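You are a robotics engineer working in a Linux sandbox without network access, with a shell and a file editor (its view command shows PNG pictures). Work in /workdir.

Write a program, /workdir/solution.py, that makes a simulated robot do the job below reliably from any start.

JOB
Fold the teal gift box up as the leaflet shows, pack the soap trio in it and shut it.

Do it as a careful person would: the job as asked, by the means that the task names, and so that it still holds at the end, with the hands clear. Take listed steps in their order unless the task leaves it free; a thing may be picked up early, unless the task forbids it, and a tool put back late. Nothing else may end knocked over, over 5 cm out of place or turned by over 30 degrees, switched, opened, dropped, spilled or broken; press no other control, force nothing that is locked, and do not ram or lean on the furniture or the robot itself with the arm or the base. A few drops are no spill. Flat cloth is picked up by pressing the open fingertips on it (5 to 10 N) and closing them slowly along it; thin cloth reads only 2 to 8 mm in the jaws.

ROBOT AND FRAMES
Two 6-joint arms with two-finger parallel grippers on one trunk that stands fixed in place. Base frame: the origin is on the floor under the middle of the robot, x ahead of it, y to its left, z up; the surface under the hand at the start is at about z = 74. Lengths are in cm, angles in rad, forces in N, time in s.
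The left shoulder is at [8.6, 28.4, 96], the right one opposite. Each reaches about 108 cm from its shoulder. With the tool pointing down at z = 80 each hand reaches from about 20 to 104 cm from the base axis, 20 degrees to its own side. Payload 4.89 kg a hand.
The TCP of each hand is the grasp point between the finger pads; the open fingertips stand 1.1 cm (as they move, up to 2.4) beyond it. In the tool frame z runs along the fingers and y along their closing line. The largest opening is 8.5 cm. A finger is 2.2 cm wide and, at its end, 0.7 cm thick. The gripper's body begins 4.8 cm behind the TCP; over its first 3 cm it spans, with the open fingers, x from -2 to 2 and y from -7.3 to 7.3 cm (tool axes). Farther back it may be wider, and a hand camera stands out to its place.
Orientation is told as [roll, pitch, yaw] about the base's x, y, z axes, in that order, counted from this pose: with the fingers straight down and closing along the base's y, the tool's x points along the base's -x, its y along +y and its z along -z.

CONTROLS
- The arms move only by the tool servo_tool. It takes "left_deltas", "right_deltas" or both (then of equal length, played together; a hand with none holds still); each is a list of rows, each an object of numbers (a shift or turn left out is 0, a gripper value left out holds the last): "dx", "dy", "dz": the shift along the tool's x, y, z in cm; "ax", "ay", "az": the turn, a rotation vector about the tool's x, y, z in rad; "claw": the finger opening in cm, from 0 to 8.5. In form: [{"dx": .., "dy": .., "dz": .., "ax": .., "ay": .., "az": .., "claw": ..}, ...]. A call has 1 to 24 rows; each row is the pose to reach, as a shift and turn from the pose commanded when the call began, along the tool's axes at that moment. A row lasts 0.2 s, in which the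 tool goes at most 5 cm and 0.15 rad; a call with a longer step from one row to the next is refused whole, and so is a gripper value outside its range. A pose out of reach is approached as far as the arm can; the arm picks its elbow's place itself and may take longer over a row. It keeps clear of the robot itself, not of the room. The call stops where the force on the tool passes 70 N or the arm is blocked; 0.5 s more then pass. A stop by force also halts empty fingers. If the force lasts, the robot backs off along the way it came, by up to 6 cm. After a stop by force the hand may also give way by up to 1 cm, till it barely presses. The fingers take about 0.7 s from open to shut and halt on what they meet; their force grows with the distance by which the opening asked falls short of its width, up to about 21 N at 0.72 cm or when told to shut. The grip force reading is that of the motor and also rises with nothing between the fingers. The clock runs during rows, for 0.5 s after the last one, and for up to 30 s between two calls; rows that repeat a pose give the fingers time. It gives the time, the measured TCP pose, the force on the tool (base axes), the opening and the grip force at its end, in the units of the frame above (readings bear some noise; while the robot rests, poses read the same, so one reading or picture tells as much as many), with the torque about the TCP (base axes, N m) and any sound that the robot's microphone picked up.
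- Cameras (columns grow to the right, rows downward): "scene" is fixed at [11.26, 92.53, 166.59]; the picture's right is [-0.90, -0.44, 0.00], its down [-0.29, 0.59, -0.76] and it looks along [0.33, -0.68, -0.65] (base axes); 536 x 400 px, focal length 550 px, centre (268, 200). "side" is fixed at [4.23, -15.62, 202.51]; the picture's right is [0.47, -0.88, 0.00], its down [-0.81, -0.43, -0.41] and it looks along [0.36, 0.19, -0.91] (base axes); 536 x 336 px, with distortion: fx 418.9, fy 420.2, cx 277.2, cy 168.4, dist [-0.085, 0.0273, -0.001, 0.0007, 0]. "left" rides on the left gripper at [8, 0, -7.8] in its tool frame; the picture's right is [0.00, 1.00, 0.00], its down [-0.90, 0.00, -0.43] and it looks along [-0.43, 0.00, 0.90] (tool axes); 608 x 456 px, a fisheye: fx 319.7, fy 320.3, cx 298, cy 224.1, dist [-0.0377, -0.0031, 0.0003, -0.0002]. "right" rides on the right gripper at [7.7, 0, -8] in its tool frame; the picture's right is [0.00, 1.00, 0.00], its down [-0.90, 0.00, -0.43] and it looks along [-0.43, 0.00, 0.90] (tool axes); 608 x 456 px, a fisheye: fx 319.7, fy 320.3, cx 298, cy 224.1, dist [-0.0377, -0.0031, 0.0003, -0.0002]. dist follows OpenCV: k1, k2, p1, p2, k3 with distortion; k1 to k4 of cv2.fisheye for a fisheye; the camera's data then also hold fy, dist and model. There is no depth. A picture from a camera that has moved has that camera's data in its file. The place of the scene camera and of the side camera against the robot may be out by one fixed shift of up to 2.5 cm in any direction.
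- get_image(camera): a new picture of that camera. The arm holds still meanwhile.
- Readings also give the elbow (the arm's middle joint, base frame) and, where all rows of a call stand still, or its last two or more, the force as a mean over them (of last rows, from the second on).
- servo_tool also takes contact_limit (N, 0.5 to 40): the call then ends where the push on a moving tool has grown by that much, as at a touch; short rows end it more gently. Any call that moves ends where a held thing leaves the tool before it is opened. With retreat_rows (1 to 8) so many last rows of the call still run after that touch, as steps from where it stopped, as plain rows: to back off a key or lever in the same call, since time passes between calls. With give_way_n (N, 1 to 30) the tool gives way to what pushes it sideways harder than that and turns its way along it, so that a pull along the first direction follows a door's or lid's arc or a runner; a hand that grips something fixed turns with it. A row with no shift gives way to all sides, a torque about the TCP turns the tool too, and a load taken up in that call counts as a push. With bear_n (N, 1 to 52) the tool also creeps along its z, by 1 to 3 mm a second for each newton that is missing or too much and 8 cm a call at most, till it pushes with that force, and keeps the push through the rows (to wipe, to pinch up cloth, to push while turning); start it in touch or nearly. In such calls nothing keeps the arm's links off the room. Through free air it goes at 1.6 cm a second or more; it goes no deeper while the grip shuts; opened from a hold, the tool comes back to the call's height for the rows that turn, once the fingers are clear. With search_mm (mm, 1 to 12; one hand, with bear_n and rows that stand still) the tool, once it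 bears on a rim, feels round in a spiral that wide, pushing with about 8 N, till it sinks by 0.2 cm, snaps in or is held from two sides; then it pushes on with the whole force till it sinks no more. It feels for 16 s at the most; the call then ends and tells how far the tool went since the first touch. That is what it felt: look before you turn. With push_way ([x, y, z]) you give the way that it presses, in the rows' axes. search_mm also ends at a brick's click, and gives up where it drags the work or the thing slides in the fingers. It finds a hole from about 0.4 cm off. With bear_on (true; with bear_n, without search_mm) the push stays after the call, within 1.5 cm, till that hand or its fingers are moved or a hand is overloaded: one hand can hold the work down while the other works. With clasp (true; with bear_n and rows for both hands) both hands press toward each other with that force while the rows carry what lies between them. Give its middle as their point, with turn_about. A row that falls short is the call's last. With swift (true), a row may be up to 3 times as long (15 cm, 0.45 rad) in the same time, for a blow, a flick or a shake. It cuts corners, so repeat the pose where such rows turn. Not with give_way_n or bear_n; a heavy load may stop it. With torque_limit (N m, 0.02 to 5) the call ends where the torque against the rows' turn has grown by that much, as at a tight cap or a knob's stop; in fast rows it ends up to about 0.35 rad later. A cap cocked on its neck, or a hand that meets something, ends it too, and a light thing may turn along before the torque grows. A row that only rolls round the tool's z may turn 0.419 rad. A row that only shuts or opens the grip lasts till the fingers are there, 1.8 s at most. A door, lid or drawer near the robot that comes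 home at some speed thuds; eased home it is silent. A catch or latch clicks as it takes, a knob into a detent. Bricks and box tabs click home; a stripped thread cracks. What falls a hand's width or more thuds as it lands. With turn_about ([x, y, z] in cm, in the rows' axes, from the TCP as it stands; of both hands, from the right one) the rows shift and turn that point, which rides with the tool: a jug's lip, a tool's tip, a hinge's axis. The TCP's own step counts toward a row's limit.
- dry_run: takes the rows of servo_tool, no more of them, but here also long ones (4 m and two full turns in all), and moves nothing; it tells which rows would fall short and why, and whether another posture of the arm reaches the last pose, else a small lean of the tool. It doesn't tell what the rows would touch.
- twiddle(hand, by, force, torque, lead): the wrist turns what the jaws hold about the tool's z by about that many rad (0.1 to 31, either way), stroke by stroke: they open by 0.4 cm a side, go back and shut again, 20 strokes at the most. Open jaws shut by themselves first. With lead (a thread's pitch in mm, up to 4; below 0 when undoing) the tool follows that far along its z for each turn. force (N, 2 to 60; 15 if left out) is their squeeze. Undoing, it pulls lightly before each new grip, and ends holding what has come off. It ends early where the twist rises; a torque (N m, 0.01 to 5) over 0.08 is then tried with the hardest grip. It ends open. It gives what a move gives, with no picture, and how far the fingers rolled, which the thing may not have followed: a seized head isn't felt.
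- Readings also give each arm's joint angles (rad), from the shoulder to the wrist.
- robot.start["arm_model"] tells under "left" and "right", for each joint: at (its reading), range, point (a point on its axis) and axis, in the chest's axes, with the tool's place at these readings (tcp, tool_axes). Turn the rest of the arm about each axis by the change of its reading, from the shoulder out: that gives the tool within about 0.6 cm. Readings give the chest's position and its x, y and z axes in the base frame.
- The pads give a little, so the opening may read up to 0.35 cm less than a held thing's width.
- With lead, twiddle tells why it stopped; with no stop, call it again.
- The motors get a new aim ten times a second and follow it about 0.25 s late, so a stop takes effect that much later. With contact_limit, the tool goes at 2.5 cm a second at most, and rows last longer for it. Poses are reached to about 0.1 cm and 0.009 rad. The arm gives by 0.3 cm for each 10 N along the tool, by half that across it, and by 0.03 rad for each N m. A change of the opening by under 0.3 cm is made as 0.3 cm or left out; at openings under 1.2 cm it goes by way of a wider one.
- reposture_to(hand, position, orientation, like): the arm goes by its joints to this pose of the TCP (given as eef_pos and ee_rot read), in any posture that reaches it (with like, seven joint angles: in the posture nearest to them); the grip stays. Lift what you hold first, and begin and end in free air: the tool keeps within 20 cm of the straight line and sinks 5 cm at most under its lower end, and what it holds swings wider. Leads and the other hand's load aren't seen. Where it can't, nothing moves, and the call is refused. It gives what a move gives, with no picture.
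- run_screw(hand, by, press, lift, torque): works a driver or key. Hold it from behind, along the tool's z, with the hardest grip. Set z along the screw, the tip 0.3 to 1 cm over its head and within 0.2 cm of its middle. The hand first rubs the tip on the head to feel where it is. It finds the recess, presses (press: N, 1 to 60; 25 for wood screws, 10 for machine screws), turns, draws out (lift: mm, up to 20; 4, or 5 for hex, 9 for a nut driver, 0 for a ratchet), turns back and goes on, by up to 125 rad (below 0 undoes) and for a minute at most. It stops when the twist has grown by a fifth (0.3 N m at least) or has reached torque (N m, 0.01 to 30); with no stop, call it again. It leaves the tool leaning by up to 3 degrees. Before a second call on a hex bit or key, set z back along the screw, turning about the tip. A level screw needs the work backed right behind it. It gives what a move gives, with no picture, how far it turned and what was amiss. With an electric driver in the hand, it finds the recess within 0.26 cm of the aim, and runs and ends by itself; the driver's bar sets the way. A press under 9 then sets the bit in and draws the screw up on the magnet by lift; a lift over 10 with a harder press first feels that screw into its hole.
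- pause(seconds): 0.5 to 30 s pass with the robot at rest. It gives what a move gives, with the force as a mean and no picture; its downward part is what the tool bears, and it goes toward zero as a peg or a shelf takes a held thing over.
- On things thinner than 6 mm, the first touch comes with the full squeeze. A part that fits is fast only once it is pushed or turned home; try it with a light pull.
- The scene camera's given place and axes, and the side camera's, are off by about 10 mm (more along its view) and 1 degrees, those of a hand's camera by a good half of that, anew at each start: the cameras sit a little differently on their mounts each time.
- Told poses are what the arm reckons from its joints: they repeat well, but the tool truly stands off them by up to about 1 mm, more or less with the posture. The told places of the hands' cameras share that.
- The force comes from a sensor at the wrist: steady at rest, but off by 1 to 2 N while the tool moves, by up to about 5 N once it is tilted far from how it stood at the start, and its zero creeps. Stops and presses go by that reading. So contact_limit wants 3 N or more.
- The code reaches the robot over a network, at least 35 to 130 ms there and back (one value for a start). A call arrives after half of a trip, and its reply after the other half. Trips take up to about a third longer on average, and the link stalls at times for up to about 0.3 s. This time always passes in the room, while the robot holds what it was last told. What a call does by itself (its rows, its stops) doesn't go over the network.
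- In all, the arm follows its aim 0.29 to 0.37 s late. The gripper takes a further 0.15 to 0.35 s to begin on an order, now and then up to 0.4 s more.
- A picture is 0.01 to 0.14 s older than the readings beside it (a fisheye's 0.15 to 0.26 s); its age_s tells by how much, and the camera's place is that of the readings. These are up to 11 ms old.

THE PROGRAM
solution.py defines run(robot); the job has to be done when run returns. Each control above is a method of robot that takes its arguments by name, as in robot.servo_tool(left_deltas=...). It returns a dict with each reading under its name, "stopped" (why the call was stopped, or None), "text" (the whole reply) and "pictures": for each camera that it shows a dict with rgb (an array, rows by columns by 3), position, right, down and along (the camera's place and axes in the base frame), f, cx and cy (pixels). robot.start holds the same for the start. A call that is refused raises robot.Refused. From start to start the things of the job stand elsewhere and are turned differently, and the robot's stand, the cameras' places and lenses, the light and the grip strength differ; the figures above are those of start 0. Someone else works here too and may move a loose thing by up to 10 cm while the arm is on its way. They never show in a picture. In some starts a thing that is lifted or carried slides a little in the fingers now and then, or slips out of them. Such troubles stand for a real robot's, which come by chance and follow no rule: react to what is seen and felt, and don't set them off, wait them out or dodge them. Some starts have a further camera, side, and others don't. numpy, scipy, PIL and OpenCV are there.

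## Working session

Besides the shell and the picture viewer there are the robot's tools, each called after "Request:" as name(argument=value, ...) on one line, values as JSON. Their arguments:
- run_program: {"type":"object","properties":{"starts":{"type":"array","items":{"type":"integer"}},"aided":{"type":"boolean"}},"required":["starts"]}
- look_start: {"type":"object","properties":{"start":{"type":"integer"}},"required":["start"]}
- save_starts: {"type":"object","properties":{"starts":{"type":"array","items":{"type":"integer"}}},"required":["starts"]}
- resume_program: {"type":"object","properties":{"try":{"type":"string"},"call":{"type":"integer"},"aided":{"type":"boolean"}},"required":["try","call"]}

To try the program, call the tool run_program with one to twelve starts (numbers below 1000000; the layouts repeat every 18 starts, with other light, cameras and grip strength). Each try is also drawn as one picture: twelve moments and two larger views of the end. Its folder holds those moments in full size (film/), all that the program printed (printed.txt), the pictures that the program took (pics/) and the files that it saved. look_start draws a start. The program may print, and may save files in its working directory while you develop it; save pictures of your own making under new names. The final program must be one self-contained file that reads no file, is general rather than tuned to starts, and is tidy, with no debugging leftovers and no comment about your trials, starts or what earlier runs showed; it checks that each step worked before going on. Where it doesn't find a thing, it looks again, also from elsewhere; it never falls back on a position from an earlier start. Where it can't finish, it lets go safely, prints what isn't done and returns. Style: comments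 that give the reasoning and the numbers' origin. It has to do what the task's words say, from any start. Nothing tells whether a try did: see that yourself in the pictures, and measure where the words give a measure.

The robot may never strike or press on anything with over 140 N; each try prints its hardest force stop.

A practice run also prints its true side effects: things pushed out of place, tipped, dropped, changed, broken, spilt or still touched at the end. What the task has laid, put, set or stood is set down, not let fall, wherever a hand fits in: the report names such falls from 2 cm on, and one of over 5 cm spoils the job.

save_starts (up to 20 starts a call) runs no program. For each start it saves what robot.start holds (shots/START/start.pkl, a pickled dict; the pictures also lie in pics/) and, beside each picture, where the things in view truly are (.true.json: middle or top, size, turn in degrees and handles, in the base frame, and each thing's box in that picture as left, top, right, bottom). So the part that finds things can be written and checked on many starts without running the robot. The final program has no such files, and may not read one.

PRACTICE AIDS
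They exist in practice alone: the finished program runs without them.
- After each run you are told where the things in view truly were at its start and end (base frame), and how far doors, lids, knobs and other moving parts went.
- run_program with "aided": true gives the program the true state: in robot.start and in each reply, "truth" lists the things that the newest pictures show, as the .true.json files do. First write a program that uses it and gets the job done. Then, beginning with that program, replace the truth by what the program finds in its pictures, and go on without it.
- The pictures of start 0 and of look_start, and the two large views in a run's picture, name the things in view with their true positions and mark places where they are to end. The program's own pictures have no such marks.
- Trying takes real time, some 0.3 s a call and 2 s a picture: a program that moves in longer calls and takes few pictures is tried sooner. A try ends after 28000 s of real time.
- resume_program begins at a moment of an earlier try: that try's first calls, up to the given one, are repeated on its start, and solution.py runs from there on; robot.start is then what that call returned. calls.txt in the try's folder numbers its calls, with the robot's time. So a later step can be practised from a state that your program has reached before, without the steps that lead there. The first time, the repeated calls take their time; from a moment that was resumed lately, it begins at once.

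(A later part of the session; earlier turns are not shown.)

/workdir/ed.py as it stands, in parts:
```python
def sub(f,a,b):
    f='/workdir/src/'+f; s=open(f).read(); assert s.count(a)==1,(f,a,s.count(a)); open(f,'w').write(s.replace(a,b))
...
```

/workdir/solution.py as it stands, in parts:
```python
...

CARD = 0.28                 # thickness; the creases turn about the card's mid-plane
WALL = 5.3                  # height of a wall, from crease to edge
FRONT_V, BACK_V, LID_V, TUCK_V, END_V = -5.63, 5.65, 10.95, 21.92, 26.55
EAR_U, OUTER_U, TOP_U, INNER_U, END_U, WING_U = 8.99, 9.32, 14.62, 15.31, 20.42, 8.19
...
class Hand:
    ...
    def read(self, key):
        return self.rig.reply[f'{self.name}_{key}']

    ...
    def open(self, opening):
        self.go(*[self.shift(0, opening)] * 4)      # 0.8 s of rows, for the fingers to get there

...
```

```bash
cd /workdir; sed -n 1020,1520p solution.py
```

```text
        pitch = math.degrees(math.atan2(line[2], line[1])) + tilt
        # A wrist straight behind the lid would be out of reach, so it leans to its own side there.
        aside = np.clip(-1.3 * pitch - 5, 0, 45)
        R = turn(U, pitch) @ lean(90, aside, 90)
        half = turn(U, pitch) @ V * opening / 2
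        corner = turn(U, pitch) @ Z * HALF_FINGER * cos_sin(aside)[1]
        return tips_at((front + half if from_tuck else back - half) + corner - sink * Z, R, opening)

    p, R, opening = at(lid, 60, 26, from_tuck=True)
    hand.travel((p + (8, 0, 8), ACROSS, opening), (p + (2, 1, 4), R), (p + (0, 0.7, 2), R))
    # At 112 degrees the tuck's edge passes inside the front wall as the lid comes down.
    for way in ((p, R), at(lid + 7, 85, 8, from_tuck=True, sink=0.15),
                at(lid + 10, 100, sink=0.15), at(lid + 13, 112, sink=0.15)):
        hand.go(way, step=1)
    if hand.go(*[at(a, 112, sink=0.15) for a in (15, 25, 35, 45, 53, 60, 66, 72) if a > lid + 13],
               step=0.5, contact_limit=20):
        raise Setback('the lid caught on a wall')
    # The front finger swings clear of the front wall, and the other presses the lid home.
    hand.go(at(75, 105, -20, 0.6), at(78, 105, -40, 2),
            *[at(a, 105, 37.5 - a, 2) for a in (82, 86, 89, 91, 93)], step=0.5)
    hand.rig.wait(6)
    hand.go(hand.shift(0.5 * Z), hand.shift(2 * Z), step=0.5)
    hand.travel(hand.shift(8 * Z))


def press_lid(hand):
    """Presses home a lid whose tuck flap is already within the front wall."""
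    hand.travel(tips_at((8, -3, 17), ACROSS), tips_at((0, -3, 13), ACROSS))
    hand.go(tips_at((0, -3, WALL - 0.2), ACROSS), step=0.4, contact_limit=15)
    hand.rig.wait(6)
    hand.go(hand.shift(2 * Z), step=0.5)
    hand.travel(hand.shift(8 * Z))

# ---------------------------------------------------------------------------------------------
# The job

# The creases of a side whose wall has clicked home.
LOCKED = {'outer': 90, 'top': 93, 'inner': 87, 'front ear': 90, 'back ear': 90}
SPRUNG = (50, 50, 60)       # the first three of them, where a creased flap stands free
ARM_FEET = vec(6, 42, 0), vec(6, -42, 0)    # the first joints' upright axes, from the arm model
SOAP_U = 29.5       # the soap waits this far to the right of the box: 6 cm beyond the flat flap


class Job(Rig):
    def __init__(self, robot):
        super().__init__(robot)
        self.left, self.right = self.hands['left'], self.hands['right']
        self.mounts = {name: np.zeros(6) for name in HANDS}
        self.casts = {name: colour_cast(robot.start['pictures'][name]) for name in HANDS}
        self.box = dict.fromkeys((*POSE, *NAMES[1:]), 0.0)      # flat; survey finds its place
        self.soap = None            # x, y, yaw and the quality of that sighting
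        self.span = None            # the free stretch of the table, in x
        self.views = []
        self.calibrated = self.carrying = self.packed = False
        self.expected = {}          # the angles that the running step aims at
        self.loose = set()          # the creases that are bent but not locked
        self.creased, self.locked = set(), set()    # the sides whose flap has got so far
        self.attempts = collections.Counter()

    # Looking

    def picture(self, hand):
        self.wait(0.5)      # a fisheye's picture is up to 0.26 s old
        picture = self.call('get_image', camera=hand.name)['pictures'][hand.name]
        return View(picture, self.casts[hand.name], self.mounts[hand.name])

    def pictures(self, way):
        self.travel({self.left: [way], self.right: [way]})
        return [self.picture(self.left), self.picture(self.right)]

    def box_frame(self):
        self.set_frame(*[self.box[k] for k in POSE])

    def note_soap(self):
        seen = sorted(filter(None, map(find_soap, self.views[-2:])), key=lambda soap: -soap[3])
        if seen and (seen[0][3] > 0.8 or not self.soap):
            self.soap = seen[0]
        # In the box a wall hides the soap's near end from either camera, so the mean is truer.
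        if len(seen) == 2 and seen[1][3] > 0.8 and math.dist(seen[0][:2], seen[1][:2]) < 4:
            self.soap = (*np.mean([soap[:2] for soap in seen], 0), *self.soap[2:])

    def survey(self):
        """Finds the flat blank from above, over one stretch of the table after the other."""
        for x in (38, 62, 80, 50):
            self.set_frame(x, 0, -90)
            for _ in range(2):      # the second look is from over what the first has found
                self.views = self.pictures(((22, 0, 32), DOWN, 0))
                self.box = search(self.views, {**self.box, 'x': x + 10, 'y': 10}, 50, 180)
                if agreement(self.views, refine(self.views, self.box, reaches=(16, 8))) < 0.15:
                    break
                self.set_frame(self.box['x'], self.box['y'] / 2, -90)
            else:
                self.box = refine(self.views, self.box, reaches=(16, 8, 4, 2, 2),
                                  mounts=list(self.mounts.values()))
                if agreement(self.views, self.box) > 0.75:
                    self.note_soap()
                    self.span = table_span(self.views, self.box, self.soap, 0)
                    return
        raise Setback('the flat box is not to be seen')

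    def seek_soap(self):
        self.set_frame(self.box['x'], self.box['y'] / 2, -90)
        for place in ((22, 0, 32), (36, 0, 32), (30, 15, 32), (30, -10, 32)):
            self.views = self.pictures((place, DOWN, 0))
            self.note_soap()
            if self.soap:
                return
        raise Setback('the soap is not to be seen')

    def calibrate(self):
        """Views of the flat blank with the hands turned three ways tell the cameras' errors."""
        ways = ((16, 6, 20), ACROSS, 0), ((12, -2, 16), lean(45, 25, 80), 0), HOME
        views = [view for way in ways for view in self.pictures(way)]
        self.box = refine(views, search(views, self.box, 12, 30), reaches=(16, 8, 4, 2, 2),
                          mounts=list(self.mounts.values()))
        self.calibrated = agreement(views, self.box) > 0.85
        self.span = table_span(views[::-1], self.box, self.soap, self.box['y'])

    def look(self):
        """Looks at the box from both sides, and brings what is known of it up to date."""
        fixed = {f'{side} {name}': angle for side in self.locked for name, angle in LOCKED.items()}
        if len(self.locked) == 2:
            fixed.update(front=90, back=90)
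        self.box.update(fixed)
        expected = {name: angle for name, angle in self.expected.items() if name not in fixed}
        self.loose, self.expected = (self.loose | set(expected)) - set(fixed), {}
        # Only a flat view shows whether a lid stands a few degrees proud of the walls.
        ways = [FLAT_VIEW, HOME] if expected.get('lid', 0) > 80 else [HOME]
        for _ in range(3):
            place = self.box['x'], self.box['y']
            self.set_frame(*place, np.clip(self.box['yaw'], -100, -80))
            self.views = [view for way in ways for view in self.pictures(way)]
            self.box = estimate(self.views, self.box, expected, self.loose)
            if math.dist(place, (self.box['x'], self.box['y'])) < 4:    # else the hands follow it
                break
        self.note_soap()
        # A side wall that is not locked springs back to about 55 degrees. One that has stayed up
        # through three rounds of pressing is taken as locked, even if no clicks were heard.
        for side in self.creased:
            if self.box[f'{side} outer'] > 78 and self.attempts[f'{side} side wall'] > 2:
                self.locked.add(side)

    def confirm(self, hand):
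        """With the box pinned, the free hand checks that it still lies where it was seen."""
        view = self.picture(hand)
        box = refine([view], self.box, reaches=(4, 2, 2))
        if agreement([view], box) < 0.4:
            raise Setback('the box has been moved')
        self.box = box
        self.box_frame()

    # Making room

    def working_place(self):
        """Where the box has the table that the coming steps need, and is in reach."""
        near, far = self.span
        # The flat front wall takes 12.5 cm before the middle, and scooping the tuck flap 31.5 cm
        # behind it. For that step the front wall may overhang the table's edge a little.
        in_front = 12.5 if self.box['front'] < 25 else 4.5 if self.box['back'] < 25 else 8.5
        # An upright hand reaches 92 cm from its arm's foot, and needs 31 cm to work freely. A box
        # that lies far off is moved toward the right arm, which does the work behind it.
        x = max(near + in_front, min(far - 31.5, 54.5, max(near + 17, 38)))
        return x, -np.clip(x - 52, 0, 10) * (1 if self.box['back'] < 25 else 0.3)

    def misplaced(self):
        x, y = self.working_place()
        slack = 1 if self.box['front'] < 25 else 1.5 if self.box['back'] < 25 else 2.5
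        return (abs(self.box['x'] - x) > slack or abs(self.box['y'] - y) > 2.5
                or abs(wrap(self.box['yaw'] + 90)) > 4 * slack)

    def slide(self):
        """Drags the flat parts with a fingertip of each hand till the lid points straight ahead."""
        spots = [vec(*s, 0) for s in ((-12, 0), (12, 0), (-17, -2), (17, -2))]
        if not self.loose:
            spots += [vec(*s, 0) for s in ((0, -3), (0, 20), (-5, 16), (5, 16))]
        here, yaw = vec(self.box['x'], self.box['y'], 0), self.box['yaw']
        way, swing = vec(*self.working_place(), 0) - here, np.clip(wrap(-90 - yaw), -35, 35)
        # The card lags behind the fingertips: by a tenth of their way, and more in turning.
        lead, spin = 1.1 * way, 1.25 * swing + np.clip(swing, -4, 4)

        def track(spot, share):
            return turn(Z, yaw + share * spin) @ spot + share * lead

        def merit(pair):
            # Side by side, the arms keep out of each other's way. Within 36 cm of its own arm's
            # foot, a hand is cramped.
            line = track(pair[0], 0.5) - track(pair[1], 0.5)
            room = min(math.dist(here + track(spot, share), foot)
                       for spot, foot in zip(pair, ARM_FEET) for share in (0, 1))
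            return line[1] / np.linalg.norm(line) - max(36 - room, 0) / 20

        pairs = [(a, b) for a in spots for b in spots if 22 < math.dist(a, b) < 30]
        spot = dict(zip((self.left, self.right), max(pairs, key=merit)))
        drag = {hand: track(spot[hand], 1) - track(spot[hand], 0) for hand in spot}
        self.set_frame(*here[:2], -90)

        def at(hand, share, height):
            # A fingertip that is pushed over the table digs in and judders. So the hands lean the
            # way they go and trail their pads, unless the lid already stands there.
            u, v, _ = drag[hand] @ hand.axes / max(map(np.linalg.norm, drag.values()))
            toward = math.degrees(math.atan2(u, -v))
            R = lean(wrap(toward - 45, 180) + 45, 20 * math.hypot(u, v), toward)
            R = DOWN if self.box['back'] > 25 else R
            p = track(spot[hand], share) @ hand.axes + (CARD + height) * Z
            return p - foremost(R, -Z), R, 0

        def both(*stations):
            return {hand: [at(hand, *station) for station in stations] for hand in spot}

        self.travel(both((0, 10)))
        if self.move(both((0, 0.6), (0, 0.6)), step=1, contact_limit=6):
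            raise Setback('something is in the way of the sliding fingers')
        for hand in spot:
            hand.tare()
        # 0.3 cm too deep is a push of 10 N, which lets the pads take the card along.
        count = int(max(abs(spin) / 2.5, np.linalg.norm(lead) / 0.8, 4))
        self.move(both((0, 0), *[(k / count, -0.3) for k in range(count + 1)]))
        self.travel({hand: [hand.shift(10 * Z)] for hand in spot})
        self.box.update(zip(POSE, (*(here + way)[:2], wrap(yaw + swing))))

    # The soap

    def soap_frame(self):
        """The box's frame, or the one that it is about to be slid to."""
        if self.creased or not self.misplaced():
            self.box_frame()
        else:
            self.set_frame(*self.working_place(), -90)

    def soap_in_frame(self):
        return (soap_corners(*self.soap[:3]) - self.origin) @ self.axes

    def soap_in_the_way(self):
        # Scooping the right flap takes the table up to 25 cm from the middle. Nor should the
        # soap wait far off, where the room's wall and the arm's reach are in question.
        self.soap_frame()
        u, v, _ = self.soap_in_frame().T
        return u.min() < 25.3 or u.max() > 45 or abs(v).max() > 24

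    def soap_packed(self):
        # The wings come down 7.3 cm from the middle, and the tuck flap needs 1.3 cm at the front.
        self.box_frame()
        u, v, _ = self.soap_in_frame().T
        return abs(u).max() < 7.3 and v.min() > -4.2 and v.max() < 5.8

    def grip_soap(self):
        """Takes the soap across its middle and lifts it just clear of the table."""
        hand, camera = self.right, -135     # the camera's side is chosen within the wrist's range
        for _ in range(4):
            x, y, yaw, _ = self.soap
            self.set_frame(x, y, camera + wrap(yaw - camera, 180))
            hand.travel(((0, 0, 15), ACROSS, 8.5))
            self.soap = find_soap(self.picture(hand))
            if not self.soap:
                break
            if self.soap[3] < 0.8 or math.dist(self.soap[:2], (x, y)) > 2:
                continue
            self.set_frame(*self.soap[:2], camera + wrap(self.soap[2] - camera, 180))
            hand.travel(((0, 0, 9), ACROSS, 6.8))
            if hand.go(((0, 0, 3), ACROSS), step=1, contact_limit=4):
                break
            hand.open(0)
            self.carrying = True
            self.check_grip()
            hand.go(hand.shift(1.2 * Z), step=0.6)
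            return
        raise Setback('the soap could not be gripped')

    def check_grip(self):
        if abs(self.right.read('width') - SOAP[1]) > 0.6:
            self.carrying, self.soap = False, None
            raise Setback('the soap is not in the hand')

    def set_soap_down(self):
        """Lowers the soap till it bears: 8 N also lay it flat if it has tilted in the fingers."""
        hand = self.right
        p, R = hand.aim
        if not hand.go(((*p[:2], min(p[2], 5.5)), R), step=0.6, contact_limit=6):
            hand.go(((*p[:2], 2.6), R), step=0.15, contact_limit=8)
        if hand.position[2] > 6.5:      # it has met a wall's top, so it goes down beside the box
            hand.go(((*p[:2], 11.5), R), ((SOAP_U, 0, 11.5), R), ((SOAP_U, 0, 5.5), R), step=2)
            hand.go(((SOAP_U, 0, 2.6), R), step=0.15, contact_limit=8)
        hand.go(*[(hand.position, R, 6.3)] * 4)
        self.carrying = False
        hand.travel(hand.shift(8 * Z), hand.shift(12 * Z, 8.5))
        self.soap = find_soap(self.picture(hand))

    def park_soap(self):
        """Sets the soap down to the right of the box's working place, out of the fingers' way."""
        self.grip_soap()
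        self.soap_frame()
        self.right.go(((SOAP_U, 3, 4.2), DOWN), step=1.5, swing=0.08)
        self.check_grip()
        self.set_soap_down()

    def pack_soap(self):
        hand = self.right
        self.grip_soap()
        self.box_frame()
        if hand.position[0] > 20:
            hand.go(((20, -0.5, 4.2), ACROSS), step=1.5, swing=0.08)
            self.check_grip()
            # If it meets the table too soon it has slid down the fingers, and is gripped afresh.
            if hand.go(((20, -0.5, 3.35), ACROSS), step=0.15, contact_limit=4):
                raise Setback('the soap has slid in the fingers')
        self.confirm(self.left)
        # The soap passes 3 cm over the walls: that is more than it can slide without falling.
        hand.go(((*hand.aim[0][:2], 11.5), hand.aim[1]), ((0, -0.5, 11.5), ACROSS), step=2)
        self.check_grip()
        self.set_soap_down()
        hand.travel(((12, -3, 20), ACROSS))

    # The leaflet's steps. A crease rests at about 0.58 of the angle that it was bent to.

    def front_wall(self):
        self.expected = {'front': 90, 'left front ear': -18, 'right front ear': -18}
        top = min(155 + 6 * self.attempts['front wall'], 168)
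        if self.box['front'] < 25:
            raise_front_wall(self.right, self.left, top)
        else:
            with self.pinned('right') as hand:
                bend_front_wall_again(hand, top, 10)

    def tuck_handle(self):
        self.expected = {'tuck': 65}
        raise_tuck(self.right, self.left)

    def back_wall(self):
        self.expected = {'back': 88, 'lid': 0, 'tuck': 5,
                         'left back ear': -16, 'right back ear': -16}
        if self.box['back'] < 25:
            raise_back_wall(self.right, self.left, 152)
        else:
            with self.pinned('right') as hand:
                press_back_wall(hand, min(150 + 5 * self.attempts['back wall'], 162), 10)

    @contextlib.contextmanager
    def pinned(self, side):
        """Gives the hand of a side, while the other holds the box by its flap or finished wall."""
        worker, holder = self.hands[side], self.hands[OTHER[side]]
        if holder.name in self.locked:
            hold_wall(holder, 20, -3.2, 3.3)
        else:
            pin_side_flap(holder)
        self.confirm(worker)
        yield worker
        worker.travel(HOME)
        leave_wall(holder) if holder.name in self.locked else unpin(holder)

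    def ears(self, side):
        ends = [(end, name) for end, name in ((1, f'{side} back ear'), (-1, f'{side} front ear'))
                if self.box[name] < 78]
        self.expected = {'front': 85, 'back': 85, **{name: 90 for _, name in ends}}
        with self.pinned(side) as hand:
            for end, _ in ends:
                bend_ear(hand, end, min(160 + 4 * self.attempts[f'{side} ears'], 168))

    def square_walls(self):
        """Folding the ears in pushes their walls outward; the side walls need them upright."""
        self.expected = {'front': 88, 'back': 88}
        with self.pinned('right') as hand:
            if self.box['front'] < 86:
                bend_front_wall_again(hand, 95, 1)
            if self.box['back'] < 86:
                press_back_wall(hand, 87, 1)

    def side_wall(self, side):
        worker, holder = self.hands[side], self.hands[OTHER[side]]
        creases = [f'{side} {name}' for name in ('outer', 'top', 'inner')]
        # The holder works from within the box, where the flap cannot tip it over.
        if holder.name in self.locked:
            hold_wall(holder, 30, -1.2, 1)
        else:
            pin(holder, (3, -1), lean(40, 26, 70), 30)
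        self.confirm(worker)
        if side not in self.creased:
            self.expected = dict(zip(creases, SPRUNG))
            crease_side_flap(worker, [self.box[name] for name in creases])
            self.creased.add(side)
            self.clicks = 0
        self.box.update(zip(creases, SPRUNG))
        self.expected = {**dict(zip(creases, LOCKED.values())), 'front': 88, 'back': 88}
        close_side_wall(worker)
        if self.clicks >= 2:    # one for each tab
            self.locked.add(side)
        worker.travel(HOME)
        leave_wall(holder) if holder.name in self.locked else unpin(holder, 9)

    def lid_back(self):
        self.expected = {'lid': -20}
        with self.pinned('right') as hand:
            open_lid(hand, -45 - 8 * self.attempts['open lid'])

    def tuck(self):
        self.expected = {'lid': -5, 'tuck': 70}
        with self.pinned('right') as hand:
            bend_tuck(hand, self.box['lid'], self.box['tuck'], 120)

    def wing(self, side):
        self.expected = {'lid': -5, 'tuck': 58, f'{side} wing': 100}
        with self.pinned(side) as hand:
            bend_wing(hand, self.box['lid'] + 2, 0.2)

    def shut(self):
        self.expected = {'lid': 90, 'tuck': 88}
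        if self.box['lid'] > 65:
            press_lid(self.right)
        else:
            shut_lid(self.right, self.box['lid'])

    # The order of the steps

    def next_step(self):
        """The first step that the last look does not show as done: name, method, arguments."""
        box, attempts = self.box, self.attempts
        if not self.span:
            return 'find box', self.survey
        if self.packed and box['lid'] > 65:
            return None if box['lid'] > 86 else ('shut lid', self.shut)
        if not self.soap and not self.packed:
            return 'find soap', self.seek_soap
        if 'right' not in self.locked and self.soap_in_the_way():
            return 'set soap aside', self.park_soap
        if not self.creased and not self.loose & {'left outer', 'right outer'} and self.misplaced():
            return 'slide box', self.slide
        if not self.calibrated:
            return 'calibrate', self.calibrate
        if not self.creased:
            # Ears that are folded in keep their wall from being bent any farther.
            if box['front'] < (82 if not attempts['right ears'] else 25):
                return 'front wall', self.front_wall
            if box['back'] < 25 and box['tuck'] < 45:
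                return 'raise tuck flap', self.tuck_handle
            if box['back'] < (82 if not attempts['right ears'] else 25):
                return 'back wall', self.back_wall
            for side in ('right', 'left'):
                if min(box[f'{side} front ear'], box[f'{side} back ear']) < 78:
                    return f'{side} ears', self.ears, side
            if min(box['front'], box['back']) < (85 if not attempts['square walls'] else 76):
                return 'square walls', self.square_walls
        for side in ('right', 'left'):
            if side not in self.locked:
                return f'{side} side wall', self.side_wall, side
        self.packed = self.packed or self.soap_packed()
        if not self.packed:
            return ('open lid', self.lid_back) if box['lid'] > -10 else ('pack soap', self.pack_soap)
        if box['tuck'] < 45:
            return 'tuck flap', self.tuck
        for side in ('right', 'left'):
            if box[f'{side} wing'] < 92:
                return f'{side} wing', self.wing, side
        return 'shut lid', self.shut

    def let_go(self):
        """Sets down what is carried and draws both hands out, the one that pins the box last."""
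        if self.carrying:
            self.box_frame()
            self.set_soap_down()
        for hand in sorted(self.hands.values(), key=lambda hand: hand.force[2]):
            with contextlib.suppress(Setback, self.robot.Refused):  # the other may still get out
                withdraw(hand)

    def attempt(self, name, step, *arguments):
        try:
            self.box_frame()
            step(*arguments)
        except (Setback, self.robot.Refused) as trouble:
            print(f'{name}: {trouble}')
            self.let_go()
        self.attempts[name] += 1
        if name not in ('find box', 'find soap'):
            self.look()

    def work(self):
        """Gives None when the job is done, else the name of the step that would not work."""
        while step := self.next_step():
            if self.attempts[step[0]] >= (15 if step[0] == 'slide box' else 6):
                return step[0]
            self.attempt(*step)
        return None


def run(robot):
    job = Job(robot)
    try:
        failed = job.work()
    except (Setback, robot.Refused) as trouble:
        failed = f'checking the last step ({trouble})'
        with contextlib.suppress(Setback, robot.Refused):
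            job.let_go()
    if failed:
        print(f'Not done: "{failed}" and what follows it.')
    else:
        print('The box is folded, packed and shut.')
```

```bash
cd /workdir; grep -n "0\.14\|CARD / 2" src/[a-g]_*.py; cat ed.py
```

```text
src/b_model.py:67:        self.rim = np.column_stack([rim, np.full(len(rim), CARD / 2)])
src/b_model.py:71:        grid = np.mgrid[-20:21:2, -10:27:2, :1].reshape(3, -1).T + CARD / 2 * Z
src/b_model.py:91:        k, point, bend = NAMES.index(parent), vec(*point, CARD / 2), turn(axis, state[name])
src/b_model.py:107:    along = (CARD / 2 - origin[..., 2]) / (ray[..., 2] + 1e-9)
src/c_see.py:76:        near, far = middle + CARD / 2 * normal, middle - CARD / 2 * normal
src/c_see.py:87:        rim = np.vstack([BLANK.rim + side * CARD / 2 * Z, BLANK.rim - side * CARD / 2 * Z])[use]
src/d_arms.py:143:    def move(self, ways, step=3.0, swing=0.14, **options):
src/e_moves.py:112:        v = crease - np.interp(angle, (70, 90), (0.6, 0)) - radius * c - 0.14 * s
src/e_moves.py:113:        return vec(2.7, v, 0.14 + radius * s - 0.14 * c) - toe, R
src/e_moves.py:151:    spot = vec(3, BACK_V + 4.3 * c + 0.14 * s, 0.14 + 4.3 * s - 0.14 * c + above)
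src/e_moves.py:169:    rig, crease = worker.rig, vec(0, BACK_V, 0.14)
src/e_moves.py:222:        finger = HALF_FINGER * abs(R[:, 0] @ outside) + 1.2 * abs(R[:, 1] @ outside) + CARD / 2
src/e_moves.py:265:        return jaws(OUTER_U + 4.1 * c - 0.14 * s + 1.1, 0.2 + 4.1 * s + 0.14 * c, 2.2)
src/e_moves.py:283:    if hand.read('width') < CARD / 2:
src/e_moves.py:332:    return vec(u, BACK_V - along * s - inside * c, WALL + 0.14 + along * c - inside * s)
src/e_moves.py:341:        return tips_at(on_lid(lid, 5, 12.5, 0.14) - (1.2 + clear) * V, DOWN)
src/e_moves.py:389:        back = on_lid(lid, 0, LID - 2.8, -0.14)
src/e_moves.py:390:        front = on_lid(lid, 0, LID + 2.8 * c + 0.14 * s, 2.8 * s - 0.14 * c)
def sub(f,a,b):
    f='/workdir/src/'+f; s=open(f).read(); assert s.count(a)==1,(f,a,s.count(a)); open(f,'w').write(s.replace(a,b))
def cut(f,a,b,new):
    f='/workdir/src/'+f; s=open(f).read(); assert s.count(a)==1,(f,a,s.count(a)); i=s.index(a); j=s.index(b,i) if b else len(s); open(f,'w').write(s[:i]+new+s[j:])
A,B,C,D,M,J='a_head.py','b_model.py','c_see.py','d_arms.py','e_moves.py','f_job.py'
```

```bash
cd /workdir; cp -r src src_v5_pre; python3 - <<'E'
from ed import *
import re
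for f in (B,C,M):
    p='/workdir/src/'+f; s=open(p).read()
    s=s.replace('CARD / 2','MID')
    if f==M: s=re.sub(r'(?<![\d.])0\.14(?!\d)','MID',s)
    open(p,'w').write(s)
sub(B,"CARD = 0.28                 # thickness; the creases turn about the card's mid-plane\n",
"CARD = 0.28                 # thickness\nMID = CARD / 2              # from a face to the card's mid-plane, in which the creases turn\n")
sub(J,"""        if not self.packed:
            return ('open lid', self.lid_back) if box['lid'] > -10 else ('pack soap', self.pack_soap)
""","""        if not self.packed and box['lid'] > -10:
            return 'open lid', self.lid_back
        if not self.packed:
            return 'pack soap', self.pack_soap
""")
p='/workdir/src/'+J; s=open(p).read(); open(p,'w').write('\n'+s)
E
./mk.py final; awk 'length>100' solution.py; grep -n -B3 "^# ------" solution.py | head -40; python3 -m pyflakes solution.py 2>&1 | head; wc -l solution.py; ls runs | tail -3
```

```text
48-    return (angle + period / 2) % period - period / 2
49-
50-
51:# ---------------------------------------------------------------------------------------------
--
160-    return np.where(on_card & (along > 0), along, np.inf).min(0)
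161-
162-
163:# ---------------------------------------------------------------------------------------------
--
436-    return np.median(near), np.percentile(far, 20)
437-
438-
439:# ---------------------------------------------------------------------------------------------
--
626-            hand.tare()
627-
628-
629:# ---------------------------------------------------------------------------------------------
--
1052-    hand.travel(hand.shift(8 * Z))
1053-
1054-
1055:# ---------------------------------------------------------------------------------------------
python3.13: No module named pyflakes
1517 solution.py
074_start32
074_start34
074_start35
```

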